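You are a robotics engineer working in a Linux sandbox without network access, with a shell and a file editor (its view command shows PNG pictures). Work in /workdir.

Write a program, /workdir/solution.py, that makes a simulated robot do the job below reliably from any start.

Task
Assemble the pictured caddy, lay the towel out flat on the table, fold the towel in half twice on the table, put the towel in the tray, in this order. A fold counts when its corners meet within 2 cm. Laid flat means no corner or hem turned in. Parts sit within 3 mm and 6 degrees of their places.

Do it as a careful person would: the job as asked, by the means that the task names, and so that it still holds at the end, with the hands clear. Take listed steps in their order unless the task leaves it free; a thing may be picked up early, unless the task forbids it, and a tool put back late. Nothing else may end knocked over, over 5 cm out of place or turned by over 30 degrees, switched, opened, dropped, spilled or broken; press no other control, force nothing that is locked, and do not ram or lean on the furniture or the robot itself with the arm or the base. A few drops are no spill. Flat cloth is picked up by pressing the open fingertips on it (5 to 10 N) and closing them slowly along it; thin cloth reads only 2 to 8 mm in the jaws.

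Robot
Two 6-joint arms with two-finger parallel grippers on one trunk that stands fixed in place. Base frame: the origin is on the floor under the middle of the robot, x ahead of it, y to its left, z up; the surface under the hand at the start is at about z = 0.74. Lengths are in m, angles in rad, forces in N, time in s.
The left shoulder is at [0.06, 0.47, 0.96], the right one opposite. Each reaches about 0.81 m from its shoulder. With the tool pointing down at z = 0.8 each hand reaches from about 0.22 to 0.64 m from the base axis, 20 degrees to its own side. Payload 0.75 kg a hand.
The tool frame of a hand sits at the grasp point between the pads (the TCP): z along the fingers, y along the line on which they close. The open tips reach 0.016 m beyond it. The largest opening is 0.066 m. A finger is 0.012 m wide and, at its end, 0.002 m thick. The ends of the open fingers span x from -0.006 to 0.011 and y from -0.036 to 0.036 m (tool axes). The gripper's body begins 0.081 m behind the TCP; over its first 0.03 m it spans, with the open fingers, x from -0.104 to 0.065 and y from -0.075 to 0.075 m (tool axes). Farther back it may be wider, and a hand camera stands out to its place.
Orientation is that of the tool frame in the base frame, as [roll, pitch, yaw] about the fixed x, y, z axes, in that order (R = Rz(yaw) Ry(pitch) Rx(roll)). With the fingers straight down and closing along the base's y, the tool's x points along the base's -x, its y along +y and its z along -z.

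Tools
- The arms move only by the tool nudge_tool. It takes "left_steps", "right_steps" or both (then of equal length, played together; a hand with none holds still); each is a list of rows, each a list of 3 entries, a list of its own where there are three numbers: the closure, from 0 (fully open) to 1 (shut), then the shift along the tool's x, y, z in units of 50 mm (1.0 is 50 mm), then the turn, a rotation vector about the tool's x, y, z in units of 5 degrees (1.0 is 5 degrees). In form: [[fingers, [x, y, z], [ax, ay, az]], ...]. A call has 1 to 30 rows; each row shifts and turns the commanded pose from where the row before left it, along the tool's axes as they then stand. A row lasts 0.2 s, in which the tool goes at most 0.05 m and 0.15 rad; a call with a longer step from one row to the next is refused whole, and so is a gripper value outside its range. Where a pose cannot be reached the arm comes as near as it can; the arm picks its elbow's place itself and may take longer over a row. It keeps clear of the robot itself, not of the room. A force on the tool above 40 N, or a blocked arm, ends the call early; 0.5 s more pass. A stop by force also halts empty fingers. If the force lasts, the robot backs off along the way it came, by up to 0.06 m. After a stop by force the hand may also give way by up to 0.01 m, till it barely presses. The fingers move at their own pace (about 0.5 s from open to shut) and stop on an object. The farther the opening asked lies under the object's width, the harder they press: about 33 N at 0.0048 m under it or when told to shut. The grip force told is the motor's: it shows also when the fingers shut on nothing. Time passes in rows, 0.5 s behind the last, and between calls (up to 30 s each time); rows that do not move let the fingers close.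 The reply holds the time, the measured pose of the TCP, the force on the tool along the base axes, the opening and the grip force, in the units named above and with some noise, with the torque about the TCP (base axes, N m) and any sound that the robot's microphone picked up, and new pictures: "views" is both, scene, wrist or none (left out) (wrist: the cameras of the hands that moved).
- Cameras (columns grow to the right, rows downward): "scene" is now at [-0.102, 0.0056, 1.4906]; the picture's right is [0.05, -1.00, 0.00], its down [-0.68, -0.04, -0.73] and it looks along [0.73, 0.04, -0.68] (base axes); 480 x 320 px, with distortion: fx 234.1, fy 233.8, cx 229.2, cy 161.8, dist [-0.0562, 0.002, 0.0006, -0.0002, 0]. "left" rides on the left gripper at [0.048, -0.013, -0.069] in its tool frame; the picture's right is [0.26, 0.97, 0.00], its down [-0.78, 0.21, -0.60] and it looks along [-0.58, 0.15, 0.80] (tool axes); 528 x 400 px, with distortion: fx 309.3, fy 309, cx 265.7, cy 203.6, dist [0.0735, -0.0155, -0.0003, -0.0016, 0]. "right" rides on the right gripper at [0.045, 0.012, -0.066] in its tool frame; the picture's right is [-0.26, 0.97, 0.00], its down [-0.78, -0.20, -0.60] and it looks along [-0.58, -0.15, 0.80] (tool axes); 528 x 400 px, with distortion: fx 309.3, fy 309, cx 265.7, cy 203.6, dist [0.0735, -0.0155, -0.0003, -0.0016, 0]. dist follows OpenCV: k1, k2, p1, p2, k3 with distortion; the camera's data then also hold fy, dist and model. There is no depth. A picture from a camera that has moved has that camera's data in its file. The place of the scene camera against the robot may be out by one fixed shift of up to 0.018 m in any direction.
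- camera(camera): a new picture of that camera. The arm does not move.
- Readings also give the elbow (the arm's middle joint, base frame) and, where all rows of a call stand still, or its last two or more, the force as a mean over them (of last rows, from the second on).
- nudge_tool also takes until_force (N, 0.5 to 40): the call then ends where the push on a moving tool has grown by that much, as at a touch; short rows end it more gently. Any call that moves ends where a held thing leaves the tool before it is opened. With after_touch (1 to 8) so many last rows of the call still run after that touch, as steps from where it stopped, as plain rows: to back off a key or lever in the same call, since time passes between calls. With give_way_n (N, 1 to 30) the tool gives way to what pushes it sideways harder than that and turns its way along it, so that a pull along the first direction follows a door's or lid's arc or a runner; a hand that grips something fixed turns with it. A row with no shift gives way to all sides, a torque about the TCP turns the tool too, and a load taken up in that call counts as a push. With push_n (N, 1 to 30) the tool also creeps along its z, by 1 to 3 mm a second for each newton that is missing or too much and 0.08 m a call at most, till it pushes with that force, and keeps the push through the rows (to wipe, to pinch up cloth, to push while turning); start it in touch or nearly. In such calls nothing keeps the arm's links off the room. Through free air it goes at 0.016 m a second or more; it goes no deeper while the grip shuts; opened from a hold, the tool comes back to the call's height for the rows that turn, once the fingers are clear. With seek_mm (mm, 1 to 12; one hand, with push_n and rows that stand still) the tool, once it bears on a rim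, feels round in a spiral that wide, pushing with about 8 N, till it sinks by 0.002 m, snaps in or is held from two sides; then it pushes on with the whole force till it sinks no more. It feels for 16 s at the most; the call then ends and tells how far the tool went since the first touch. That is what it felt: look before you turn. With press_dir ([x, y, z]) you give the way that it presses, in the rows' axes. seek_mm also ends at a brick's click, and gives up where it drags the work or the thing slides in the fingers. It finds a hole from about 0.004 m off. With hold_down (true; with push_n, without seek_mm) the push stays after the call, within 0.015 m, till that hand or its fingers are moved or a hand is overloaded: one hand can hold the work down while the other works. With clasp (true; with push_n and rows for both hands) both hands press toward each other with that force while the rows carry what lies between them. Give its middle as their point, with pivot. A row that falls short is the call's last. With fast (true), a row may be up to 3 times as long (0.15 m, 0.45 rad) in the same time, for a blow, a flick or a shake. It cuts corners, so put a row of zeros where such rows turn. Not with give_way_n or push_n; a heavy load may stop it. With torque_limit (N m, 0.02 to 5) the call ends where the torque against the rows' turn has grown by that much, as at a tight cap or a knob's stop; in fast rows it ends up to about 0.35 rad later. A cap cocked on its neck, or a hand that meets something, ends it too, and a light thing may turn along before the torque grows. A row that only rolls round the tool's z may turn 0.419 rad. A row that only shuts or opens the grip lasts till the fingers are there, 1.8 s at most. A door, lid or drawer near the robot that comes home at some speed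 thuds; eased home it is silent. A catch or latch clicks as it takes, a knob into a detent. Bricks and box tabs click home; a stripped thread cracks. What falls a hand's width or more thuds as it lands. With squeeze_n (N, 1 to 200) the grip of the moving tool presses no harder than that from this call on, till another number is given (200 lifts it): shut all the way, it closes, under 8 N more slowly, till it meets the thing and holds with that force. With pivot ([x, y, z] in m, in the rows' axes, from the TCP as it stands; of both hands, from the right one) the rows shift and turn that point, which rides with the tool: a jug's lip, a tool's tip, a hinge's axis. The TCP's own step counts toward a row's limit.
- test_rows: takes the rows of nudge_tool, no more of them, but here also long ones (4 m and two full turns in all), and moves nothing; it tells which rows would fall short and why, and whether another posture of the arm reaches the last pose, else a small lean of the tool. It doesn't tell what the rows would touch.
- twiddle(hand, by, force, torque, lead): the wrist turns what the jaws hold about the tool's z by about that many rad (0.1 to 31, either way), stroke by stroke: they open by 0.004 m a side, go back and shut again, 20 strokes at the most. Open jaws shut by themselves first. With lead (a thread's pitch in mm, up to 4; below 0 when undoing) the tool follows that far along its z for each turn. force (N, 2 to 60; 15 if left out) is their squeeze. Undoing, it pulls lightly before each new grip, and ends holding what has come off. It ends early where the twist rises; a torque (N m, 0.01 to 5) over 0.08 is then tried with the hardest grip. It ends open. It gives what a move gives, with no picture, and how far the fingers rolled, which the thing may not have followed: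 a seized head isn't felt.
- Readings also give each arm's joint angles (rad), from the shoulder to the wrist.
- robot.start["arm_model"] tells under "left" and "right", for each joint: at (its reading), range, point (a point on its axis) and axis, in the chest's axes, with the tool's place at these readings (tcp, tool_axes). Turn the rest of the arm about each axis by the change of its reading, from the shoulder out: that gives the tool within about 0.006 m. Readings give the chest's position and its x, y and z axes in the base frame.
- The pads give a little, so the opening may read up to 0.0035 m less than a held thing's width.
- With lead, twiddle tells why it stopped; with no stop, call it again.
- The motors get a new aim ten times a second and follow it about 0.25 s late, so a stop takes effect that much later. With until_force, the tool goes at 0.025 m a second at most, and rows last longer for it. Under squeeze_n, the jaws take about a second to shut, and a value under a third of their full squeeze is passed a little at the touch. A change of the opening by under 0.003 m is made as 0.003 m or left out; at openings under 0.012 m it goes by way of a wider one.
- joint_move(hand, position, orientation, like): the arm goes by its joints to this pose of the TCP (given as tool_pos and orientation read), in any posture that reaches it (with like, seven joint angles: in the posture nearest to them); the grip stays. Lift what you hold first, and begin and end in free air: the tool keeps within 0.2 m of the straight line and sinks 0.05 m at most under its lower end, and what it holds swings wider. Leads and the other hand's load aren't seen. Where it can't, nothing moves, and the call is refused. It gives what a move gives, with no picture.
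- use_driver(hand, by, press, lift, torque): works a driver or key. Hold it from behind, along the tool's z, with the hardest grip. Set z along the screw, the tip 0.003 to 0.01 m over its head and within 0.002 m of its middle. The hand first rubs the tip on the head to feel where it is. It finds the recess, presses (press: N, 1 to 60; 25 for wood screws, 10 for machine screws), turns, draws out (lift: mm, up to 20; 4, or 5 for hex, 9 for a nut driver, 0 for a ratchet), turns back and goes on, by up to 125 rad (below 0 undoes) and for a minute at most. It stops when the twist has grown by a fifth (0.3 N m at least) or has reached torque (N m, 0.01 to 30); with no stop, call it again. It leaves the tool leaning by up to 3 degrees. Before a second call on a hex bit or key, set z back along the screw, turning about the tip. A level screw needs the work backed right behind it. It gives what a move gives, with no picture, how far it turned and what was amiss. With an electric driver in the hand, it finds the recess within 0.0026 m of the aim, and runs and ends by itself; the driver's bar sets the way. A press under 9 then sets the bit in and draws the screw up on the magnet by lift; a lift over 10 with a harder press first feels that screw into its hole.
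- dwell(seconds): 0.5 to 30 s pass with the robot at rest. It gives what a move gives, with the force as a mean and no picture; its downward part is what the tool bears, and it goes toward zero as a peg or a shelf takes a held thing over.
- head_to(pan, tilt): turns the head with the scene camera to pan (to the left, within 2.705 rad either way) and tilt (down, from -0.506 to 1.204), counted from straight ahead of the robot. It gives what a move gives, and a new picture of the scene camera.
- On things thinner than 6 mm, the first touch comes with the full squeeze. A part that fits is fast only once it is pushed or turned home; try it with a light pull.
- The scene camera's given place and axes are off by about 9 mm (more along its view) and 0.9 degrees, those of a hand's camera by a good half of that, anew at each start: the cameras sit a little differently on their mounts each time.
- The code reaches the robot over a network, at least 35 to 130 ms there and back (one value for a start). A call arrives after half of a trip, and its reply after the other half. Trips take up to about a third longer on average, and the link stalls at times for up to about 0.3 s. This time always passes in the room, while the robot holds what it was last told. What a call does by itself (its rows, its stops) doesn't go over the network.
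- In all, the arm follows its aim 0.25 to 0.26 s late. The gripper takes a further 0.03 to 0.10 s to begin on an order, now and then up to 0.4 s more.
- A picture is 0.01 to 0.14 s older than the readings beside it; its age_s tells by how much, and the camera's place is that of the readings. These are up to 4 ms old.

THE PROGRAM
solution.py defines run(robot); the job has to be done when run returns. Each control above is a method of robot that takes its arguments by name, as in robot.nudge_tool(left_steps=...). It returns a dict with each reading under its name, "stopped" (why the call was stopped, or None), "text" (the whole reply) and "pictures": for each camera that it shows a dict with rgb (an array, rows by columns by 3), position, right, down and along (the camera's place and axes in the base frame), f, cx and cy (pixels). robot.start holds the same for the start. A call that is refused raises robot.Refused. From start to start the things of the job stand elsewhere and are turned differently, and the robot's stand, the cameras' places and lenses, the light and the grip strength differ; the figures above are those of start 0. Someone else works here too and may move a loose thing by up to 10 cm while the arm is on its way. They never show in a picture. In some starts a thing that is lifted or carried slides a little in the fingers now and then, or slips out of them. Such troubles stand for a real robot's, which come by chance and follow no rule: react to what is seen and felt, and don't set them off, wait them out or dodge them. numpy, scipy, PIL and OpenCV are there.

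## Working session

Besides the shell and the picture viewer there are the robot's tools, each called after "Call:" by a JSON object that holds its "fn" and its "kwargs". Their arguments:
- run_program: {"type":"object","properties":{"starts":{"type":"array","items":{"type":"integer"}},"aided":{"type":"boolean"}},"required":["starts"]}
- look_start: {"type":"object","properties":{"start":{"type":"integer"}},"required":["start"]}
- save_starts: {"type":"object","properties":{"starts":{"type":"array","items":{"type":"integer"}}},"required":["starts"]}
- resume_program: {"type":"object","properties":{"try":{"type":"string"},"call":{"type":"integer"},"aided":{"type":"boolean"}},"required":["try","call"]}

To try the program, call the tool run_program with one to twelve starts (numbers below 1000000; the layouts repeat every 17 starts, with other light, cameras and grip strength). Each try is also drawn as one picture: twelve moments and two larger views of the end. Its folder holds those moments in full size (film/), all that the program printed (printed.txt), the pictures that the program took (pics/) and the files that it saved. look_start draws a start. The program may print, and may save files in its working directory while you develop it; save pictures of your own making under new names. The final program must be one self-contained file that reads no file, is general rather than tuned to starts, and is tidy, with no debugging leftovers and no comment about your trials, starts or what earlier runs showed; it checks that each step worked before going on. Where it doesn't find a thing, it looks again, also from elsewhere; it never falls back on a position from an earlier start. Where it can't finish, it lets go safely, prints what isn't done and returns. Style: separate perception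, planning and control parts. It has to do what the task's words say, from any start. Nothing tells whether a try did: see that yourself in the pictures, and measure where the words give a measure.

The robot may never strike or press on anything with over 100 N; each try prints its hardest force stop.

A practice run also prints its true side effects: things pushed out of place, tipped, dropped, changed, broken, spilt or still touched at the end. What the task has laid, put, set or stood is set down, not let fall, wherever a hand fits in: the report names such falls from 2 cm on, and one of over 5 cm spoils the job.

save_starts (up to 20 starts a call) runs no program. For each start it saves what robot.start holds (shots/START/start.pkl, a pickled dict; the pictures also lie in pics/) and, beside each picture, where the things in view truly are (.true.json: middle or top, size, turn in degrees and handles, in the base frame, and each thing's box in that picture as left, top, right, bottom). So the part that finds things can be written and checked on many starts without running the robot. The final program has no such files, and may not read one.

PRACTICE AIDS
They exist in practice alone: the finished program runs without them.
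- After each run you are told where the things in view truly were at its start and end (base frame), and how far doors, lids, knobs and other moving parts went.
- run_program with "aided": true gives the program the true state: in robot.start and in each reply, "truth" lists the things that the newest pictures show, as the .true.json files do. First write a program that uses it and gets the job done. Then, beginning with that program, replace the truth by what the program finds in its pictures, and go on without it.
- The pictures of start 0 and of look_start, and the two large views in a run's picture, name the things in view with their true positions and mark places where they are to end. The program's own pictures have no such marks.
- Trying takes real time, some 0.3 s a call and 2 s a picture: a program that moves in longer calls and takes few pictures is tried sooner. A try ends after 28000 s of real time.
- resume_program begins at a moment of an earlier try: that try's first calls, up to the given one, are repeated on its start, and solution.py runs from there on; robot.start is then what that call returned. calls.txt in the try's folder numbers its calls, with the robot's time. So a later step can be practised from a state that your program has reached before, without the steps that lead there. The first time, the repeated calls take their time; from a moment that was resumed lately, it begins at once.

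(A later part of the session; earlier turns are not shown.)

Call:
{"fn": "run_program", "kwargs": {"starts": [6,10,15,26,14,3,8,22,0,23,27,9], "aided": true}}

```text
start 6: the program ran to its end; ended at 1040 s after 434 calls; force stops 0; side effects: tea towel is still touched; picture: runs/064_start6/film.png
truly, at the start (base frame, m): sink caddy middle [0.317, -0.466, 0.751], turned -81.0 degrees; soap grid middle [0.451, -0.403, 0.758], turned 10.0 degrees; brush cup middle [0.429, -0.564, 0.773], turned -163.0 degrees; olive soap middle [0.596, -0.431, 0.76], turned -149.0 degrees; pot brush middle [0.595, -0.518, 0.79], turned -54.0 degrees; towel middle [0.482, 0.268, 0.76], its own corners [[0.519, 0.209, 0.76], [0.406, 0.174, 0.741], [0.479, 0.34, 0.772], [0.621, 0.394, 0.741]], 26% lying open; table top [0.645, -0.41, 0.74], turned 90.0 degrees; towel tray top [0.472, -0.21, 0.744], turned -91.0 degrees; tray middle [0.472, -0.21, 0.754], turned -91.0 degrees; yellow soap board middle [0.513, -0.478, 0.744], turned -92.0 degrees
truly, at the end (base frame, m): sink caddy middle [0.317, -0.466, 0.751], turned -81.0 degrees; soap grid middle [0.451, -0.403, 0.758], turned 10.0 degrees; brush cup middle [0.429, -0.564, 0.773], turned -163.0 degrees; olive soap middle [0.596, -0.431, 0.76], turned -149.0 degrees; pot brush middle [0.595, -0.518, 0.79], turned -54.0 degrees; towel middle [0.428, 0.191, 0.747], its own corners [[0.416, 0.438, 0.751], [0.374, 0.404, 0.76], [0.393, -0.03, 0.755], [0.44, 0.0, 0.742]], 37% lying open; table top [0.645, -0.41, 0.74], turned 90.0 degrees; towel tray top [0.459, -0.205, 0.744], turned -90.0 degrees; tray middle [0.459, -0.205, 0.754], turned -90.0 degrees
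EXC RuntimeError('time limit')

start 10: the program ran to its end; ended at 1061 s after 414 calls; force stops 0; side effects: tea towel is still touched; picture: runs/064_start10/film.png
truly, at the start (base frame, m): sink caddy middle [0.361, -0.5, 0.751], turned -94.0 degrees; soap grid middle [0.534, -0.374, 0.758], turned -95.0 degrees; brush cup middle [0.526, -0.475, 0.773], turned -95.0 degrees; olive soap middle [0.652, -0.403, 0.76], turned -71.0 degrees; pot brush middle [0.596, -0.495, 0.79], turned 159.0 degrees; towel middle [0.462, 0.334, 0.762], its own corners [[0.503, 0.273, 0.765], [0.393, 0.239, 0.741], [0.53, 0.329, 0.795], [0.546, 0.431, 0.744]], 23% lying open; table top [0.695, -0.36, 0.74], turned 90.0 degrees; towel tray top [0.532, -0.178, 0.744], turned -91.0 degrees; tray middle [0.532, -0.178, 0.754], turned -91.0 degrees; yellow soap board middle [0.577, -0.421, 0.744], turned -95.0 degrees
truly, at the end (base frame, m): sink caddy middle [0.361, -0.5, 0.751], turned -94.0 degrees; soap grid middle [0.535, -0.378, 0.758], turned -94.0 degrees; brush cup middle [0.528, -0.478, 0.773], turned -94.0 degrees; olive soap middle [0.653, -0.405, 0.76], turned -71.0 degrees; pot brush middle [0.598, -0.497, 0.79], turned 159.0 degrees; towel middle [0.4, 0.217, 1.02], its own corners [[0.383, 0.22, 1.325], [0.426, 0.26, 1.02], [0.459, 0.198, 0.749], [0.373, 0.269, 0.872]], 8% lying open; table top [0.695, -0.36, 0.74], turned 90.0 degrees; towel tray top [0.513, -0.178, 0.744], turned -89.0 degrees
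EXC RuntimeError('time limit')

start 15: the program ran to its end; ended at 1019 s after 408 calls; force stops 2, the hardest at 44 N; side effects: tea towel is still touched; picture: runs/064_start15/film.png
truly, at the start (base frame, m): sink caddy middle [0.328, -0.628, 0.751], turned -84.0 degrees; soap grid middle [0.471, -0.533, 0.758], turned -93.0 degrees; brush cup middle [0.521, -0.626, 0.773], turned 86.0 degrees; olive soap middle [0.569, -0.514, 0.76], turned 24.0 degrees; pot brush middle [0.597, -0.631, 0.79], turned 121.0 degrees; towel middle [0.404, 0.172, 0.762], its own corners [[0.449, 0.093, 0.744], [0.325, 0.09, 0.741], [0.436, 0.14, 0.768], [0.531, 0.296, 0.741]], 24% lying open; table top [0.645, -0.51, 0.74], turned 90.0 degrees; towel tray top [0.503, -0.298, 0.744], turned -98.0 degrees; tray middle [0.503, -0.298, 0.754], turned -98.0 degrees; yellow soap board middle [0.516, -0.579, 0.744], turned -93.0 degrees
truly, at the end (base frame, m): sink caddy middle [0.328, -0.628, 0.751], turned -84.0 degrees; soap grid middle [0.471, -0.533, 0.758], turned -93.0 degrees; brush cup middle [0.521, -0.626, 0.773], turned 86.0 degrees; olive soap middle [0.569, -0.514, 0.76], turned 24.0 degrees; pot brush middle [0.597, -0.631, 0.79], turned 121.0 degrees; towel middle [0.411, 0.16, 0.776], its own corners [[0.574, 0.144, 0.741], [0.379, 0.167, 0.779], [0.264, 0.141, 0.802], [0.328, 0.101, 0.752]], 21% lying open; table top [0.645, -0.51, 0.74], turned 90.0 degrees; towel tray top [0.483, -0.291, 0.744], turned -96.0 degrees
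EXC RuntimeError('time limit')

start 26: the program ran to its end; ended at 950 s after 375 calls; force stops 3, the hardest at 51 N; side effects: tea towel is still touched; picture: runs/064_start26/film.png
truly, at the start (base frame, m): sink caddy middle [0.329, -0.448, 0.751], turned -96.0 degrees; soap grid middle [0.435, -0.399, 0.758], turned -9.0 degrees; brush cup middle [0.477, -0.5, 0.773], turned -177.0 degrees; olive soap middle [0.592, -0.353, 0.76], turned 151.0 degrees; pot brush middle [0.684, -0.427, 0.756], turned 66.0 degrees; towel middle [0.465, 0.296, 0.76], its own corners [[0.483, 0.225, 0.741], [0.348, 0.272, 0.744], [0.39, 0.323, 0.762], [0.62, 0.427, 0.741]], 27% lying open; table top [0.645, -0.36, 0.74], turned 90.0 degrees; towel tray top [0.454, -0.139, 0.744], turned -78.0 degrees; tray middle [0.454, -0.139, 0.754], turned -78.0 degrees
truly, at the end (base frame, m): sink caddy middle [0.329, -0.448, 0.751], turned -96.0 degrees; olive soap middle [0.592, -0.353, 0.76], turned 151.0 degrees; pot brush middle [0.684, -0.427, 0.756], turned 66.0 degrees; towel middle [0.329, 0.141, 0.755], its own corners [[0.377, 0.071, 0.833], [0.372, 0.101, 0.829], [0.468, 0.059, 0.745], [0.435, 0.065, 0.743]], 27% lying open; table top [0.645, -0.36, 0.74], turned 90.0 degrees; towel tray top [0.454, -0.139, 0.744], turned -78.0 degrees; tray middle [0.454, -0.139, 0.754], turned -78.0 degrees
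EXC RuntimeError('time limit')

start 14: the program ran to its end; ended at 1033 s after 452 calls; force stops 1, the hardest at 41 N; side effects: tea towel is still touched; picture: runs/064_start14/film.png
truly, at the start (base frame, m): sink caddy middle [0.358, -0.392, 0.751], turned -94.0 degrees; soap grid middle [0.501, -0.366, 0.758], turned 76.0 degrees; brush cup middle [0.479, -0.52, 0.771], turned 132.0 degrees; olive soap middle [0.632, -0.34, 0.76], turned 146.0 degrees; pot brush middle [0.572, -0.473, 0.79], turned 18.0 degrees; towel middle [0.53, 0.299, 0.764], its own corners [[0.599, 0.265, 0.748], [0.493, 0.185, 0.741], [0.514, 0.313, 0.818], [0.562, 0.482, 0.741]], 23% lying open; table top [0.695, -0.36, 0.74], turned 90.0 degrees; towel tray top [0.566, -0.157, 0.744], turned -90.0 degrees; tray middle [0.566, -0.157, 0.754], turned -90.0 degrees; yellow soap board middle [0.555, -0.415, 0.744], turned -90.0 degrees
truly, at the end (base frame, m): sink caddy middle [0.358, -0.392, 0.751], turned -94.0 degrees; soap grid middle [0.501, -0.366, 0.758], turned 76.0 degrees; brush cup middle [0.479, -0.52, 0.771], turned 132.0 degrees; olive soap middle [0.632, -0.34, 0.76], turned 146.0 degrees; pot brush middle [0.572, -0.473, 0.79], turned 18.0 degrees; towel middle [0.641, 0.147, 0.893], its own corners [[0.593, 0.196, 0.889], [0.626, 0.105, 0.741], [0.608, 0.155, 0.742], [0.674, 0.116, 0.9]], 10% lying open; table top [0.695, -0.36, 0.74], turned 90.0 degrees; towel tray top [0.566, -0.157, 0.744], turned -90.0 degrees
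EXC RuntimeError('time limit')

start 3: the program ran to its end; ended at 1040 s after 423 calls; force stops 3, the hardest at 42 N; side effects: tea towel is still touched; picture: runs/064_start3/film.png
truly, at the start (base frame, m): sink caddy middle [0.319, -0.424, 0.751], turned -62.0 degrees; soap grid middle [0.44, -0.306, 0.758], turned 89.0 degrees; brush cup middle [0.454, -0.474, 0.77], turned -71.0 degrees; olive soap middle [0.566, -0.333, 0.76], turned -179.0 degrees; pot brush middle [0.552, -0.405, 0.79], turned 113.0 degrees; towel middle [0.513, 0.357, 0.765], its own corners [[0.578, 0.318, 0.742], [0.455, 0.25, 0.769], [0.497, 0.309, 0.809], [0.583, 0.545, 0.741]], 24% lying open; table top [0.645, -0.31, 0.74], turned 90.0 degrees; towel tray top [0.469, -0.088, 0.744], turned -106.0 degrees; tray middle [0.469, -0.088, 0.754], turned -106.0 degrees; yellow soap board middle [0.505, -0.365, 0.744], turned -90.0 degrees
truly, at the end (base frame, m): sink caddy middle [0.319, -0.424, 0.751], turned -62.0 degrees; soap grid middle [0.44, -0.306, 0.758], turned 89.0 degrees; brush cup middle [0.454, -0.474, 0.77], turned -71.0 degrees; olive soap middle [0.566, -0.333, 0.76], turned -179.0 degrees; pot brush middle [0.552, -0.405, 0.79], turned 113.0 degrees; towel middle [0.47, 0.254, 0.774], its own corners [[0.321, 0.291, 0.742], [0.543, 0.16, 0.741], [0.337, 0.301, 0.741], [0.336, 0.304, 0.751]], 22% lying open; table top [0.645, -0.31, 0.74], turned 90.0 degrees; towel tray top [0.469, -0.088, 0.744], turned -106.0 degrees; tray middle [0.469, -0.088, 0.754], turned -106.0 degrees
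EXC RuntimeError('time limit')

start 8: the program ran to its end; ended at 954 s after 399 calls; force stops 0; side effects: tea towel is still touched; picture: runs/064_start8/film.png
truly, at the start (base frame, m): sink caddy middle [0.325, -0.493, 0.751], turned -61.0 degrees; soap grid middle [0.505, -0.4, 0.758], turned -91.0 degrees; brush cup middle [0.461, -0.481, 0.773], turned -91.0 degrees; olive soap middle [0.598, -0.413, 0.76], turned -176.0 degrees; pot brush middle [0.555, -0.483, 0.79], turned -91.0 degrees; towel middle [0.501, 0.326, 0.759], its own corners [[0.527, 0.235, 0.741], [0.399, 0.288, 0.774], [0.463, 0.361, 0.747], [0.683, 0.432, 0.741]], 28% lying open; table top [0.645, -0.36, 0.74], turned 90.0 degrees; towel tray top [0.476, -0.14, 0.744], turned -80.0 degrees; tray middle [0.476, -0.14, 0.754], turned -80.0 degrees; yellow soap board middle [0.509, -0.424, 0.744], turned -91.0 degrees
truly, at the end (base frame, m): sink caddy middle [0.325, -0.493, 0.751], turned -61.0 degrees; soap grid middle [0.505, -0.4, 0.758], turned -91.0 degrees; brush cup middle [0.461, -0.481, 0.773], turned -91.0 degrees; olive soap middle [0.598, -0.413, 0.76], turned -176.0 degrees; pot brush middle [0.555, -0.483, 0.79], turned -91.0 degrees; towel middle [0.437, 0.217, 0.752], its own corners [[0.339, 0.212, 0.741], [0.249, 0.188, 0.741], [0.629, 0.301, 0.743], [0.521, 0.31, 0.741]], 31% lying open; table top [0.645, -0.36, 0.74], turned 90.0 degrees; towel tray top [0.476, -0.14, 0.744], turned -80.0 degrees; tray middle [0.476, -0.14, 0.754], turned -80.0 degrees
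EXC RuntimeError('time limit')

start 22: the program ran to its end; ended at 974 s after 414 calls; force stops 2, the hardest at 40 N; side effects: tea towel is still touched; picture: runs/064_start22/film.png
truly, at the start (base frame, m): sink caddy middle [0.362, -0.569, 0.751], turned -94.0 degrees; soap grid middle [0.485, -0.484, 0.758], turned 105.0 degrees; brush cup middle [0.55, -0.6, 0.773], turned 82.0 degrees; olive soap middle [0.629, -0.461, 0.76], turned -120.0 degrees; pot brush middle [0.632, -0.548, 0.79], turned 50.0 degrees; towel middle [0.499, 0.232, 0.764], its own corners [[0.541, 0.146, 0.744], [0.433, 0.125, 0.773], [0.521, 0.174, 0.797], [0.569, 0.411, 0.741]], 23% lying open; table top [0.695, -0.46, 0.74], turned 90.0 degrees; towel tray top [0.54, -0.256, 0.744], turned -100.0 degrees; tray middle [0.54, -0.256, 0.754], turned -100.0 degrees
truly, at the end (base frame, m): sink caddy middle [0.362, -0.569, 0.751], turned -94.0 degrees; brush cup middle [0.55, -0.6, 0.773], turned 82.0 degrees; olive soap middle [0.629, -0.461, 0.76], turned -120.0 degrees; pot brush middle [0.632, -0.548, 0.79], turned 50.0 degrees; towel middle [0.543, 0.069, 0.851], its own corners [[0.324, 0.03, 0.741], [0.502, 0.012, 0.741], [0.647, 0.032, 1.101], [0.608, 0.07, 0.821]], 18% lying open; table top [0.695, -0.46, 0.74], turned 90.0 degrees; towel tray top [0.535, -0.25, 0.744], turned -99.0 degrees; tray middle [0.535, -0.25, 0.754], turned -99.0 degrees
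EXC RuntimeError('time limit')

start 0: the program ran to its end; ended at 990 s after 409 calls; force stops 1, the hardest at 40 N; side effects: none; picture: runs/064_start0/film.png
truly, at the start (base frame, m): sink caddy middle [0.32, -0.445, 0.751], turned -92.0 degrees; soap grid middle [0.445, -0.431, 0.758], turned -84.0 degrees; brush cup middle [0.457, -0.567, 0.773], turned 96.0 degrees; olive soap middle [0.575, -0.41, 0.76], turned -93.0 degrees; pot brush middle [0.642, -0.639, 0.756], turned 52.0 degrees; towel middle [0.507, 0.237, 0.761], its own corners [[0.552, 0.225, 0.741], [0.433, 0.115, 0.752], [0.53, 0.194, 0.797], [0.53, 0.418, 0.741]], 25% lying open; table top [0.645, -0.41, 0.74], turned 90.0 degrees; towel tray top [0.474, -0.194, 0.744], turned -96.0 degrees; tray middle [0.474, -0.194, 0.754], turned -96.0 degrees; yellow soap board middle [0.496, -0.469, 0.744], turned -84.0 degrees
truly, at the end (base frame, m): sink caddy middle [0.32, -0.445, 0.751], turned -92.0 degrees; soap grid middle [0.445, -0.431, 0.758], turned -84.0 degrees; brush cup middle [0.457, -0.567, 0.773], turned 96.0 degrees; olive soap middle [0.575, -0.41, 0.76], turned -93.0 degrees; pot brush middle [0.642, -0.639, 0.756], turned 52.0 degrees; towel middle [0.46, 0.214, 0.743], its own corners [[0.634, 0.442, 0.75], [0.305, 0.441, 0.756], [0.284, -0.011, 0.741], [0.586, -0.019, 0.755]], 95% lying open; table top [0.645, -0.41, 0.74], turned 90.0 degrees; towel tray top [0.459, -0.189, 0.744], turned -94.0 degrees; tray middle [0.459, -0.189, 0.754], turned -94.0 degrees; caddy leaflet middle [0.801, -0.294, 0.873], turned -101.0 degrees
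EXC RuntimeError('time limit')

start 23: the program ran to its end; ended at 951 s after 383 calls; force stops 2, the hardest at 47 N; side effects: tea towel is still touched; picture: runs/064_start23/film.png
truly, at the start (base frame, m): sink caddy middle [0.317, -0.466, 0.751], turned -81.0 degrees; soap grid middle [0.451, -0.403, 0.758], turned 10.0 degrees; brush cup middle [0.429, -0.564, 0.773], turned -163.0 degrees; olive soap middle [0.596, -0.431, 0.76], turned -149.0 degrees; pot brush middle [0.595, -0.518, 0.79], turned -54.0 degrees; towel middle [0.482, 0.268, 0.76], its own corners [[0.519, 0.209, 0.76], [0.406, 0.174, 0.741], [0.479, 0.34, 0.772], [0.621, 0.394, 0.741]], 26% lying open; table top [0.645, -0.41, 0.74], turned 90.0 degrees; towel tray top [0.472, -0.21, 0.744], turned -91.0 degrees; yellow soap board middle [0.513, -0.478, 0.744], turned -92.0 degrees; tray middle [0.472, -0.21, 0.754], turned -91.0 degrees; caddy leaflet middle [0.818, -0.29, 0.873], turned -87.0 degrees
truly, at the end (base frame, m): sink caddy middle [0.317, -0.466, 0.751], turned -81.0 degrees; brush cup middle [0.429, -0.564, 0.773], turned -163.0 degrees; olive soap middle [0.596, -0.431, 0.76], turned -149.0 degrees; pot brush middle [0.595, -0.518, 0.79], turned -54.0 degrees; towel middle [0.532, 0.091, 0.862], its own corners [[0.326, 0.046, 0.75], [0.575, 0.202, 0.741], [0.572, 0.129, 1.078], [0.536, 0.101, 0.792]], 18% lying open; table top [0.645, -0.41, 0.74], turned 90.0 degrees; tray middle [0.459, -0.204, 0.754], turned -91.0 degrees
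EXC RuntimeError('time limit')

start 27: the program ran to its end; ended at 959 s after 420 calls; force stops 1, the hardest at 40 N; side effects: none; picture: runs/064_start27/film.png
truly, at the start (base frame, m): sink caddy middle [0.361, -0.5, 0.751], turned -94.0 degrees; soap grid middle [0.534, -0.375, 0.758], turned -95.0 degrees; brush cup middle [0.525, -0.475, 0.773], turned -95.0 degrees; olive soap middle [0.652, -0.403, 0.76], turned -71.0 degrees; pot brush middle [0.596, -0.495, 0.79], turned 159.0 degrees; towel middle [0.462, 0.333, 0.762], its own corners [[0.503, 0.273, 0.765], [0.394, 0.239, 0.741], [0.53, 0.329, 0.795], [0.546, 0.431, 0.744]], 23% lying open; table top [0.695, -0.36, 0.74], turned 90.0 degrees; towel tray top [0.532, -0.178, 0.744], turned -91.0 degrees; tray middle [0.532, -0.178, 0.754], turned -91.0 degrees
truly, at the end (base frame, m): sink caddy middle [0.361, -0.5, 0.751], turned -94.0 degrees; soap grid middle [0.534, -0.375, 0.758], turned -95.0 degrees; olive soap middle [0.652, -0.403, 0.76], turned -71.0 degrees; towel middle [0.49, 0.265, 0.744], its own corners [[0.513, 0.493, 0.745], [0.355, 0.499, 0.741], [0.349, 0.03, 0.741], [0.54, 0.038, 0.752]], 72% lying open; table top [0.695, -0.36, 0.74], turned 90.0 degrees; towel tray top [0.532, -0.178, 0.744], turned -91.0 degrees; tray middle [0.532, -0.178, 0.754], turned -91.0 degrees
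EXC RuntimeError('time limit')

start 9: the program ran to its end; ended at 1009 s after 406 calls; force stops 0; side effects: tea towel is still touched; picture: runs/064_start9/film.png
truly, at the start (base frame, m): sink caddy middle [0.329, -0.448, 0.751], turned -96.0 degrees; soap grid middle [0.435, -0.399, 0.758], turned -9.0 degrees; brush cup middle [0.477, -0.501, 0.773], turned -177.0 degrees; olive soap middle [0.591, -0.353, 0.76], turned 151.0 degrees; pot brush middle [0.684, -0.427, 0.756], turned 66.0 degrees; towel middle [0.465, 0.296, 0.76], its own corners [[0.483, 0.225, 0.741], [0.348, 0.272, 0.744], [0.39, 0.323, 0.762], [0.62, 0.426, 0.741]], 27% lying open; table top [0.645, -0.36, 0.74], turned 90.0 degrees; towel tray top [0.454, -0.139, 0.744], turned -78.0 degrees; tray middle [0.454, -0.139, 0.754], turned -78.0 degrees; yellow soap board middle [0.504, -0.422, 0.744], turned -95.0 degrees
truly, at the end (base frame, m): sink caddy middle [0.329, -0.448, 0.751], turned -96.0 degrees; soap grid middle [0.435, -0.399, 0.758], turned -9.0 degrees; brush cup middle [0.477, -0.501, 0.773], turned -177.0 degrees; olive soap middle [0.591, -0.353, 0.76], turned 151.0 degrees; pot brush middle [0.684, -0.427, 0.756], turned 66.0 degrees; towel middle [0.369, 0.318, 0.97], its own corners [[0.362, 0.084, 1.088], [0.36, 0.12, 0.792], [0.324, 0.52, 0.878], [0.385, 0.49, 1.102]], 13% lying open; table top [0.645, -0.36, 0.74], turned 90.0 degrees; towel tray top [0.446, -0.138, 0.744], turned -77.0 degrees; tray middle [0.446, -0.138, 0.754], turned -77.0 degrees
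EXC RuntimeError('time limit')
```

```bash
cd /workdir; for s in 6 10 15 26 14 3 8 22 0 23 27 9; do echo "== $s"; grep -E "^(FLAT|DONE fold|TRAY |EXTENT|END|RETRY|BUG|CHECK)|left_out" runs/064_start$s/notes.txt | sed -e "s/Failure//" -e "s/ <- .* \([a-z_]* [a-z_]*\)$/ <\1/" -e "s/'//g" -e "s/, /,/g" -e "s/: /:/g" | cut -c1-135; done
```

```text
== 6
RETRY # 61 (the right arm cannot reach [ 0.52 -0.06  0.77]) <pinch line
CHECK (True,True) # 114 t 273 {} 0.99
FLAT # 115 t 273 {} 0.99
DONE fold_sheet # 133 t 317 {10:[9,14],32:[3,3]} 0.51
  left_out # 154 True
  left_out # 170 False
RETRY # 180 (a place on the towel is out of reach) <edge_pinch pinch_pose
  left_out # 216 False
DONE fold_strip # 235 t 533 {10:[27,30],20:[21,23],21:[42,42],30:[14,19],31:[32,32],32:[10,11]} 0.26
EXTENT [170,247] # 270 t 628 {10:[31,32],20:[18,20],21:[40,40],30:[13,16],31:[30,30],32:[10,11]} 0.27
TRAY MOVED [ 0.4092 -0.0148  0.74  ] [ 0.4831 -0.2139  0.74  ]
  left_out # 291 True
RETRY # 291 (the right arm cannot reach [0.34 0.15 0.74]) <turn_to reach
TRAY MOVED [ 0.4691 -0.213   0.74  ] [ 0.4092 -0.0148  0.74  ]
RETRY # 310 (the towel does not lie in the tray) <- put_towel_away stow
RETRY # 382 (no corner of the towel was caught) <make_move take_diagonal
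RETRY # 409 (the towel did not open along its diagonal) <take_long_hem upper_peak
== 10
RETRY # 61 (a place on the towel is out of reach) <edge_pinch pinch_pose
RETRY # 75 (a place on the towel is out of reach) <edge_pinch pinch_pose
RETRY # 87 (a place on the towel is out of reach) <edge_pinch pinch_pose
CHECK (True,False) # 238 t 599 {} 1.0
FLAT # 239 t 599 {} 1.0
DONE fold_sheet # 257 t 641 {10:[23,24],32:[19,22]} 0.51
  left_out # 287 False
DONE fold_strip # 306 t 779 {10:[22,23],20:[25,25],21:[11,16],30:[36,36],31:[32,32],32:[21,24]} 0.27
EXTENT [173,243] # 340 t 876 {10:[22,23],20:[23,24],21:[17,21],30:[36,36],31:[29,29],32:[14,19]} 0.27
TRAY MOVED [ 0.4449 -0.0397  0.74  ] [ 0.5505 -0.1803  0.74  ]
TRAY MOVED [ 0.4537 -0.0254  0.74  ] [ 0.4449 -0.0397  0.74  ]
  left_out # 365 False
TRAY # 379 t 972 {10:[22,23],20:[28,29],21:[23,28],30:[42,43],31:[34,34],32:[14,21]} 0.24
TRAY MOVED [ 0.4992 -0.1567  0.74  ] [ 0.4537 -0.0254  0.74  ]
TRAY MOVED [ 0.5081 -0.1967  0.74  ] [ 0.4992 -0.1567  0.74  ]
TRAY MOVED [ 0.5307 -0.1782  0.74  ] [ 0.5081 -0.1967  0.74  ]
RETRY # 400 (the towel does not lie in the tray) <- put_towel_away stow
== 15
CHECK (True,True) # 94 t 217 {} 0.98
FLAT # 95 t 217 {} 0.98
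RETRY # 97 Stopped(a move ended early:stopped in row 10 (left hand):the force on the tool passed its limit at 42 N (the readings are fr
DONE fold_sheet # 126 t 275 {10:[12,14],32:[3,4]} 0.5
  left_out # 159 False
DONE fold_strip # 178 t 398 {10:[7,7],20:[3,4],21:[4,7],30:[1,2],31:[8,9],32:[4,4]} 0.26
EXTENT [166,238] # 212 t 492 {10:[7,8],20:[3,3],21:[5,7],30:[3,3],31:[7,8],32:[1,2]} 0.26
TRAY MOVED [ 0.4368 -0.0144  0.74  ] [ 0.5009 -0.2976  0.74  ]
TRAY MOVED [ 0.4242 -0.0161  0.74  ] [ 0.4368 -0.0144  0.74  ]
  left_out # 241 False
TRAY # 255 t 594 {10:[17,17],20:[6,7],21:[15,16],30:[3,3],31:[17,18],32:[4,4]} 0.25
TRAY MOVED [ 0.5009 -0.2976  0.74  ] [ 0.4242 -0.0161  0.74  ]
EXTENT [167,234] # 265 t 619 {10:[16,16],20:[6,6],21:[15,16],30:[3,3],31:[17,18],32:[4,5]} 0.25
END # 266 t 623 {10:[16,16],20:[6,6],21:[15,16],30:[3,3],31:[17,18],32:[4,5]} 0.25
RETRY # 333 (a place on the towel is out of reach) <edge_pinch pinch_pose
RETRY # 347 (a place on the towel is out of reach) <edge_pinch pinch_pose
RETRY # 359 (a place on the towel is out of reach) <edge_pinch pinch_pose
== 26
RETRY # 133 (no corner of the towel was caught) <make_move take_diagonal
RETRY # 261 Stopped(a move ended early:stopped in row 8 (right hand):the force on the tool passed its limit at 40 N (the readings are f
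CHECK (True,False) # 308 t 784 {} 0.97
FLAT # 309 t 784 {} 0.97
DONE fold_sheet # 332 t 831 {10:[17,18],32:[27,27]} 0.51
  left_out # 365 False
== 14
CHECK (np.False_,True) # 162 t 382 {} 0.96
CHECK (True,False) # 247 t 586 {} 0.98
FLAT # 248 t 586 {} 0.98
DONE fold_sheet # 268 t 628 {10:[31,33],32:[6,8]} 0.49
  left_out # 316 True
  left_out # 332 False
RETRY # 345 (a place on the towel is out of reach) <edge_pinch pinch_pose
  left_out # 372 False
RETRY # 375 Stopped(a move ended early:stopped in row 7 (left hand):the force on the tool passed its limit at 41 N (the readings are fr
  left_out # 414 False
RETRY # 435 (the towel does not lie as it should) <fold_twice advance
== 3
CHECK (np.False_,True) # 237 t 554 {} 0.95
CHECK (True,False) # 290 t 685 {} 0.99
FLAT # 291 t 685 {} 0.99
DONE fold_sheet # 314 t 736 {10:[21,21],32:[16,21]} 0.49
  left_out # 337 False
DONE fold_strip # 358 t 861 {20:[14,15],30:[21,22],32:[7,12]} 0.26
EXTENT [218,222] # 407 t 996 {20:[13,13],30:[19,20],32:[7,9]} 0.27
RETRY # 408 (the corners of the folded towel do not meet) <- put_towel_away stow
== 8
RETRY # 194 Stopped(a move ended early:it fell short) <bear play
RETRY # 296 Stopped(a move ended early:it fell short) <bear play
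== 22
RETRY # 64 Stopped(a move ended early:stopped in row 14 (left hand):the held thing left the tool; the commanded pose is now the measure
CHECK (True,True) # 78 t 191 {} 0.99
FLAT # 79 t 191 {} 0.99
DONE fold_sheet # 98 t 232 {10:[3,4],32:[1,4]} 0.51
  left_out # 132 False
DONE fold_strip # 151 t 360 {10:[27,31],20:[31,37],21:[25,25],30:[28,36],31:[23,24],32:[3,4]} 0.26
EXTENT [168,244] # 188 t 461 {10:[20,24],20:[39,41],21:[23,23],30:[37,39],31:[21,21],32:[2,3]} 0.26
TRAY MOVED [ 0.4475 -0.022   0.74  ] [ 0.5422 -0.2516  0.74  ]
  left_out # 209 True
  left_out # 225 True
RETRY # 244 (a place on the towel is out of reach) <edge_pinch pinch_pose
TRAY MOVED [ 0.5422 -0.2516  0.74  ] [ 0.4475 -0.022   0.74  ]
RETRY # 264 (the towel does not lie in the tray) <- put_towel_away stow
TRAY MOVED [ 0.5538 -0.2485  0.74  ] [ 0.5422 -0.2516  0.74  ]
RETRY # 340 Stopped(a move ended early:it fell short) <bear play
RETRY # 380 Stopped(a move ended early:stopped in row 7 (right hand):the held thing left the tool; the commanded pose is now the measur
== 0
CHECK (True,True) # 146 t 354 {} 0.96
FLAT # 147 t 354 {} 0.96
DONE fold_sheet # 167 t 397 {10:[18,21],32:[10,11]} 0.51
  left_out # 188 False
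DONE fold_strip # 209 t 500 {10:[22,32],20:[31,37],21:[29,29],30:[35,43],31:[27,27],32:[8,9]} 0.27
EXTENT [176,229] # 234 t 572 {10:[21,29],20:[24,30],21:[27,27],30:[29,36],31:[25,25],32:[8,9]} 0.27
TRAY MOVED [ 0.4258 -0.0429  0.74  ] [ 0.4813 -0.1995  0.74  ]
  left_out # 254 False
TRAY # 270 t 656 {10:[18,24],20:[14,20],21:[20,20],30:[23,29],31:[35,35],32:[15,16]} 0.27
TRAY MOVED [ 0.4683 -0.1974  0.74  ] [ 0.4258 -0.0429  0.74  ]
EXTENT [179,237] # 280 t 681 {10:[18,24],20:[14,20],21:[21,21],30:[23,29],31:[35,35],32:[14,15]} 0.27
END # 281 t 686 {10:[18,24],20:[14,20],21:[21,21],30:[23,29],31:[35,35],32:[14,15]} 0.27
== 23
CHECK (True,False) # 198 t 483 {} 0.98
FLAT # 199 t 483 {} 0.98
DONE fold_sheet # 219 t 526 {10:[19,19],32:[16,18]} 0.51
  left_out # 252 False
DONE fold_strip # 271 t 654 {10:[31,31],20:[20,26],21:[16,23],30:[24,24],31:[22,22],32:[8,18]} 0.26
EXTENT [71,113] # 293 t 718 {10:[30,30],20:[19,23],21:[17,21],30:[24,24],31:[20,20],32:[6,13]} 0.27
TRAY MOVED [ 0.4219 -0.0241  0.74  ] [ 0.4775 -0.2119  0.74  ]
  left_out # 314 False
TRAY # 329 t 802 {10:[14,14],20:[34,36],21:[20,24],30:[24,24],31:[11,11],32:[12,17]} 0.26
TRAY MOVED [ 0.469  -0.2117  0.74  ] [ 0.4219 -0.0241  0.74  ]
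EXTENT [178,240] # 339 t 827 {10:[15,15],20:[34,36],21:[18,23],30:[25,25],31:[11,11],32:[11,17]} 0.27
END # 340 t 832 {10:[15,15],20:[34,36],21:[18,23],30:[25,25],31:[11,11],32:[11,17]} 0.27
== 27
RETRY # 80 Stopped(a move ended early:stopped in row 9 (right hand):the force on the tool passed its limit at 40 N (the readings are fr
CHECK (True,True) # 116 t 263 {} 0.98
FLAT # 117 t 263 {} 0.98
DONE fold_sheet # 164 t 365 {10:[3,4],32:[4,11]} 0.52
  left_out # 209 True
  left_out # 225 True
RETRY # 230 (a place on the towel is out of reach) <edge_pinch pinch_pose
  left_out # 275 False
RETRY # 277 (the left arm cannot reach [0.34 0.12 0.78]) <press_down line
RETRY # 282 (the towel does not lie as it should) <fold_twice advance
== 9
CHECK (True,False) # 139 t 336 {} 0.98
FLAT # 141 t 337 {} 0.98
DONE fold_sheet # 163 t 381 {10:[25,27],32:[2,4]} 0.5
  left_out # 199 False
DONE fold_strip # 220 t 528 {10:[4,12],20:[24,28],21:[27,28],30:[12,19],31:[16,17],32:[15,15]} 0.26
EXTENT [161,236] # 244 t 597 {10:[8,10],20:[20,22],21:[27,27],30:[11,15],31:[19,19],32:[16,16]} 0.26
TRAY MOVED [ 0.4299 -0.038   0.74  ] [ 0.4551 -0.137   0.74  ]
  left_out # 265 False
TRAY # 280 t 684 {10:[14,15],20:[24,26],21:[29,29],30:[16,18],31:[21,22],32:[9,9]} 0.26
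TRAY MOVED [ 0.4551 -0.137   0.74  ] [ 0.4299 -0.038   0.74  ]
EXTENT [173,238] # 290 t 707 {10:[15,16],20:[25,26],21:[31,31],30:[16,18],31:[22,22],32:[9,9]} 0.26
END # 291 t 712 {10:[15,16],20:[25,26],21:[31,31],30:[16,18],31:[22,22],32:[9,9]} 0.26
RETRY # 341 (a place on the towel is out of reach) <edge_pinch pinch_pose
```

```bash
cd /workdir; cat dev/t128.py | head -40; for s in 6 22 0; do echo "== $s"; awk '/DONE turn_strip/{p=1} p{print} /DONE fold_strip/{exit}' runs/064_start$s/notes.txt | grep -v "^  hem\|^  sheet" | sed -e "s/, /,/g" | cut -c1-200; done
```

```text
import re,glob,sys,ast,numpy as np
for f in sorted(glob.glob('/workdir/runs/06[23]_start*/notes.txt')):
    L=open(f).read().split('\n'); name=f.split('/')[-2].replace('_start','/')
    for i,l in enumerate(L):
        if l.startswith('  far #'):
            m=re.match(r'  far # (\d+) (.*) guess (.*) true (.*)',l); far=np.array(ast.literal_eval(m[2])); tr=np.array(ast.literal_eval(m[4]))
            nxt=L[i+1:i+6]
            if not nxt[0].startswith('  before wipe'): continue
            bw=np.array(ast.literal_eval(re.search(r'(\[\[.*\]\])',nxt[0])[1])); tips=np.array(ast.literal_eval(re.search(r'(\[\[.*\]\])',nxt[1])[1]))
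            sv=next((x for x in nxt if x.startswith('survey')),None)
            if not sv: continue
            af=np.array(ast.literal_eval(re.search(r'(\[\[.*\]\])',sv)[1]))
            pins={}
            for x in L[max(0,i-14):i]:
                if (m2:=re.match(r'  pinch # \d+ (.) \[(\d+).* w ([\d.]+) c \d (\[.*?\]) ',x)): pins[m2[1]]=(int(m2[2]),round(float(m2[3])*1e4),ast.literal_eval(m2[4]))
            s=lambda a:str(np.round(a).astype(int).tolist()).replace(' ','')
            if np.linalg.norm(far[0]-far[1])>300:
                out=[]
                for k,side in enumerate('lr'):
                    two=np.argsort(np.linalg.norm(tr-far[k],axis=1))[:2]; b,t=two
                    out.append(f'{side} {str(pins.get(side)).replace(" ","")} seen {s(far[k]-tr[b])} moved {s(af[b,:2]-tr[b])} top-tip {s(af[t,:2]-tips[k,:2])} ERR {s(af[t]-af[b])}')
                print('F1',name,' | '.join(out))
            else:
                o=np.argsort(np.linalg.norm(tr-far[1],axis=1)); b,t=o[:2],o[2:]
                print('F2',name,str(pins.get('r')).replace(' ',''),'seen',s(far[1]-tr[b].mean(0)),'moved',s(af[b,:2].mean(0)-tr[b].mean(0)),'top-tip',s(af[t,:2]-tips[1,:2]),'z',s(af[t,2]),'tip-far',s(tips[1,:2]-far[1]),'ERR',s(af[t,:2].mean(0)-af[b,:2].mean(0)),'bot',s(af[b[0],:2]-af[b[1],:2]),'skew',round(np.degrees(np.arctan2(far[0,0]-far[1,0],far[0,1]-far[1,1]))))
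== 6
DONE turn_strip # 144 t 354 {'10': [9,14],'32': [5,5]} 0.46
  strip [[53,248],[61,79],[517,128],[492,263]]
  pinch # 153 r [38,-6] F 11.0 at [311,90] ax -179 lean 32 w 0.0021 c 1 [-3,-9,19] [[-25,-29,-4]]
  left_out # 154 True
  before wipe # 156 t 376 [[293,60,4],[314,82,22],[759,84,6],[763,91,1]] open 0.48 top 0.763
   tips [[316,90,2]]
  pinch # 169 r [43,-6] F 12.0 at [281,94] ax 169 lean 32 w 0.0036 c 1 [-20,-26,7] [[-11,-31,12]]
  left_out # 170 False
  pinch # 178 l [32,-6] F 7.0 at [306,210] ax 169 lean 6 w 0.0 c 1 [-56,-147,6] []
RETRY # 180 Failure('a place on the towel is out of reach') <- advance fold_strip fold take_near_side take_side side_pinch edge_pinch pinch_pose
survey # 187 t 429 [[260,62,13],[256,60,22],[721,61,4],[728,69,1]] open 0.5 top 0.762
MOVE slide left [8,237]
survey # 196 t 449 [[258,71,8],[253,72,13],[721,61,4],[728,69,1]] open 0.48 top 0.772
MOVE slide right [22,93]
survey # 205 t 470 [[276,30,1],[271,34,7],[722,61,4],[728,69,1]] open 0.49 top 0.764
  pinch # 215 r [38,-6] F 11.0 at [286,59] ax 180 lean 32 w 0.003 c 1 [-1,-17,12] [[-9,-29,5]]
  left_out # 216 False
  pinch # 224 l [32,-6] F 7.0 at [267,164] ax -180 lean 6 w 0.0021 c 1 [19,-127,13] []
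  far # 227 [[508,164],[493,18]] guess [[513,181],[513,34]] true [[428,27],[426,43],[481,-4],[489,3]]
  before wipe # 229 t 520 [[469,11,21],[468,27,29],[484,-6,4],[491,0,1]] open 0.25 top 0.775
   tips [[489,154,15],[471,43,15]]
survey # 235 t 533 [[490,14,14],[517,19,2],[483,-6,5],[491,0,1]] open 0.26 top 0.774
DONE fold_strip # 235 t 533 {'10': [27,30],'20': [21,23],'21': [42,42],'30': [14,19],'31': [32,32],'32': [10,11]} 0.26
== 22
DONE turn_strip # 121 t 296 {'10': [2,4],'32': [2,5]} 0.51
  strip [[29,274],[19,103],[490,78],[508,246]]
  pinch # 131 r [38,-6] F 11.0 at [322,66] ax 173 lean 32 w 0.0027 c 0 [0,-27,-7] [[-3,-24,21]]
  left_out # 132 False
  pinch # 140 l [32,-6] F 7.0 at [322,171] ax 180 lean 6 w 0.0024 c 1 [-3,-128,18] []
  far # 143 [[520,177],[512,30]] guess [[534,188],[535,41]] true [[439,54],[453,49],[511,9],[512,11]]
  before wipe # 145 t 346 [[479,45,24],[491,35,31],[511,8,6],[512,11,1]] open 0.25 top 0.78
   tips [[500,164,16],[491,61,14]]
survey # 151 t 360 [[507,39,23],[530,25,8],[512,8,4],[512,11,1]] open 0.26 top 0.767
DONE fold_strip # 151 t 360 {'10': [27,31],'20': [31,37],'21': [25,25],'30': [28,36],'31': [23,24],'32': [3,4]} 0.26
== 0
DONE turn_strip # 180 t 437 {'10': [18,22],'32': [11,12]} 0.49
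  strip [[61,256],[53,89],[525,73],[514,245]]
  pinch # 187 r [38,-6] F 11.0 at [306,90] ax 177 lean 32 w 0.0026 c 1 [-3,-7,21] [[-3,-26,0]]
  left_out # 188 False
  pinch # 198 l [32,-6] F 7.0 at [306,201] ax 180 lean 6 w 0.0026 c 1 [11,-113,12] []
  far # 201 [[495,216],[486,63]] guess [[501,216],[501,62]] true [[413,68],[417,88],[478,51],[487,53]]
  before wipe # 203 t 485 [[458,73,5],[464,87,26],[493,47,9],[501,47,1]] open 0.27 top 0.77
   tips [[476,204,14],[464,98,6]]
survey # 209 t 500 [[499,73,27],[521,74,4],[514,46,6],[522,47,1]] open 0.27 top 0.767
DONE fold_strip # 209 t 500 {'10': [22,32],'20': [31,37],'21': [29,29],'30': [35,43],'31': [27,27],'32': [8,9]} 0.27
```

```bash
cd /workdir; sed -i 's|runs/06\[23\]_start|runs/06[34]_start|; s|max(0,i-14)|max(0,i-20)|' dev/t128.py; python3 dev/t128.py | sort -s -k1,1 | cut -c1-250
```

```text
F1 063/0 l (30,16,[-2,3,18]) seen [0,-2] moved [0,0] top-tip [12,9] ERR [1,-7,1] | r (30,16,[-1,-13,2]) seen [2,2] moved [1,0] top-tip [12,-8] ERR [4,8,9]
F1 063/1 l (30,20,[-1,4,3]) seen [7,-3] moved [5,-1] top-tip [7,2] ERR [-2,-18,9] | r (30,16,[1,-17,11]) seen [12,2] moved [9,-6] top-tip [12,-18] ERR [5,3,4]
F1 063/10 l (30,21,[-2,11,10]) seen [2,3] moved [0,0] top-tip [12,13] ERR [4,-4,7] | r (30,18,[-1,-4,4]) seen [4,-7] moved [33,9] top-tip [35,8] ERR [-6,7,2]
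F1 063/10 l (30,18,[-1,19,16]) seen [6,-1] moved [13,3] top-tip [18,18] ERR [2,-1,2] | r (30,18,[0,2,2]) seen [1,0] moved [6,1] top-tip [10,0] ERR [-14,17,11]
F1 063/14 l (30,21,[0,8,18]) seen [0,7] moved [7,3] top-tip [15,17] ERR [0,0,2] | r (30,16,[-1,-11,14]) seen [5,-7] moved [16,1] top-tip [13,-12] ERR [-10,-3,-3]
F1 063/21 l (30,18,[-1,6,28]) seen [0,-9] moved [0,1] top-tip [18,22] ERR [8,-6,0] | r (30,16,[0,-17,13]) seen [6,7] moved [4,0] top-tip [14,-20] ERR [6,0,5]
F1 063/26 l (30,19,[-2,13,12]) seen [4,10] moved [1,5] top-tip [10,14] ERR [3,-1,12] | r (30,19,[-1,-3,7]) seen [1,-1] moved [8,1] top-tip [12,-6] ERR [-6,9,1]
F1 063/26 l (30,19,[-1,12,1]) seen [6,2] moved [-1,3] top-tip [1,13] ERR [-2,-4,6] | r (30,19,[-1,-8,-2]) seen [2,0] moved [9,-3] top-tip [5,-5] ERR [-11,15,11]
F1 063/4 l (30,16,[-1,8,21]) seen [2,2] moved [1,0] top-tip [18,13] ERR [8,-4,1] | r (30,18,[0,-9,2]) seen [8,-2] moved [10,2] top-tip [9,-10] ERR [-3,1,5]
F1 063/6 l (30,18,[-1,12,13]) seen [1,1] moved [0,1] top-tip [11,11] ERR [2,-3,9] | r (30,18,[-2,-13,8]) seen [4,-3] moved [13,-1] top-tip [14,-11] ERR [-12,10,17]
F1 064/0 l (30,16,[-1,13,20]) seen [0,-9] moved [-3,0] top-tip [12,14] ERR [5,-9,3] | r (30,21,[-1,-2,8]) seen [1,9] moved [35,7] top-tip [31,-3] ERR [-14,12,11]
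F1 064/10 l (30,21,[-1,14,5]) seen [22,17] moved [9,2] top-tip [12,21] ERR [15,18,6] | r (30,21,[0,6,3]) seen [-3,0] moved [9,1] top-tip [3,4] ERR [-13,14,10]
F1 064/14 l (30,16,[0,15,15]) seen [2,-3] moved [3,-2] top-tip [16,16] ERR [6,0,5] | r (30,23,[1,16,-1]) seen [3,0] moved [9,-6] top-tip [4,14] ERR [-8,30,12]
F1 064/15 l (30,14,[-1,21,14]) seen [7,-6] moved [6,4] top-tip [12,24] ERR [3,0,2] | r (30,16,[0,-13,2]) seen [2,6] moved [0,0] top-tip [10,-10] ERR [6,10,7]
F1 064/22 l (30,19,[-1,12,0]) seen [3,2] moved [1,0] top-tip [6,12] ERR [-1,0,4] | r (30,16,[-1,-16,16]) seen [0,-2] moved [7,-4] top-tip [17,-14] ERR [3,-1,3]
F1 064/23 l (30,18,[-1,9,-1]) seen [16,20] moved [3,0] top-tip [1,9] ERR [6,18,0] | r (30,15,[-1,-6,0]) seen [2,1] moved [13,-4] top-tip [6,-8] ERR [-8,14,9]
F1 064/26 l (30,19,[2,22,18]) seen [6,-12] moved [21,0] top-tip [15,-1] ERR [-10,-25,0] | r (30,19,[0,-7,0]) seen [8,2] moved [-1,-1] top-tip [13,-11] ERR [16,5,6]
F1 064/27 l (30,19,[-1,10,2]) seen [4,8] moved [8,-6] top-tip [16,2] ERR [1,4,10] | r (38,19,[-2,0,17]) seen [1,-7] moved [19,-8] top-tip [32,-13] ERR [-3,1,3]
F1 064/3 l (30,18,[-2,12,-5]) seen [5,-1] moved [10,-6] top-tip [4,1] ERR [-12,-11,13] | r (30,21,[1,1,11]) seen [2,-9] moved [8,-3] top-tip [34,-7] ERR [21,2,4]
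F1 064/6 l (30,18,[-2,7,13]) seen [1,2] moved [0,0] top-tip [12,8] ERR [3,0,1] | r (30,21,[-1,-10,4]) seen [1,4] moved [10,0] top-tip [8,-13] ERR [-9,2,11]
F1 064/9 l (30,18,[4,13,2]) seen [0,-1] moved [1,2] top-tip [13,15] ERR [2,-1,3] | r (30,25,[0,-5,-3]) seen [3,10] moved [2,-2] top-tip [-2,-8] ERR [-8,24,8]
F2 063/0 (38,34,[-2,-22,5]) seen [5,12] moved [4,0] top-tip [[23,-20],[41,-26]] z [21,12] tip-far [-31,28] ERR [2,18] bot [4,2] skew -2
F2 063/14 (38,23,[-3,-11,18]) seen [5,4] moved [46,0] top-tip [[80,-37],[-69,36]] z [2,6] tip-far [-28,39] ERR [-64,42] bot [3,7] skew 9
F2 063/21 (38,26,[-13,-20,-3]) seen [3,6] moved [8,-4] top-tip [[61,-50],[38,-36]] z [9,27] tip-far [-26,32] ERR [18,-1] bot [5,8] skew 7
F2 063/26 (34,24,[-2,-14,12]) seen [4,1] moved [2,-1] top-tip [[20,-23],[11,-25]] z [5,10] tip-far [-24,28] ERR [-6,6] bot [0,2] skew 9
F2 063/26 (34,27,[1,-3,3]) seen [-8,-11] moved [6,-20] top-tip [[-2,-18],[18,-14]] z [20,7] tip-far [-19,33] ERR [-26,26] bot [-5,-11] skew 12
F2 063/4 (34,22,[-6,-28,20]) seen [2,0] moved [4,0] top-tip [[31,-33],[15,-40]] z [6,10] tip-far [-25,29] ERR [-4,-6] bot [8,18] skew 0
F2 063/6 (38,27,[-4,-17,5]) seen [4,2] moved [5,0] top-tip [[29,-34],[5,-28]] z [11,6] tip-far [-24,33] ERR [-8,4] bot [2,2] skew 9
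F2 064/0 (38,26,[-3,-7,21]) seen [4,11] moved [36,-6] top-tip [[35,-25],[57,-24]] z [27,4] tip-far [-22,35] ERR [-8,27] bot [8,1] skew 3
F2 064/10 (38,24,[0,-20,1]) seen [10,6] moved [28,-2] top-tip [[41,-20],[60,-11]] z [12,1] tip-far [-21,27] ERR [12,20] bot [14,-17] skew 3
F2 064/14 (43,23,[-2,4,15]) seen [2,46] moved [0,-1] top-tip [[51,-6],[54,35]] z [1,5] tip-far [-29,10] ERR [26,71] bot [3,13] skew 1
F2 064/15 (38,22,[-2,-9,12]) seen [4,2] moved [6,2] top-tip [[26,-21],[21,-16]] z [4,6] tip-far [-23,22] ERR [-1,2] bot [3,-2] skew -1
F2 064/22 (38,27,[0,-27,-7]) seen [0,20] moved [0,0] top-tip [[39,-36],[16,-22]] z [8,23] tip-far [-21,31] ERR [6,22] bot [0,3] skew 3
F2 064/23 (38,30,[-1,3,3]) seen [5,6] moved [10,-4] top-tip [[33,-25],[40,-22]] z [17,1] tip-far [-21,21] ERR [11,8] bot [-13,28] skew 7
F2 064/3 (38,77,[-1,-7,-2]) seen [8,19] moved [2,-8] top-tip [[30,-48],[-59,155]] z [7,1] tip-far [-19,25] ERR [-27,105] bot [-7,-3] skew 8
F2 064/6 (38,30,[-1,-17,12]) seen [8,18] moved [2,-2] top-tip [[19,-29],[46,-24]] z [14,2] tip-far [-22,25] ERR [16,20] bot [8,6] skew 6
F2 064/9 (38,32,[0,-13,6]) seen [10,26] moved [18,0] top-tip [[22,-23],[25,-26]] z [5,16] tip-far [-22,16] ERR [-6,18] bot [5,14] skew 1
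```

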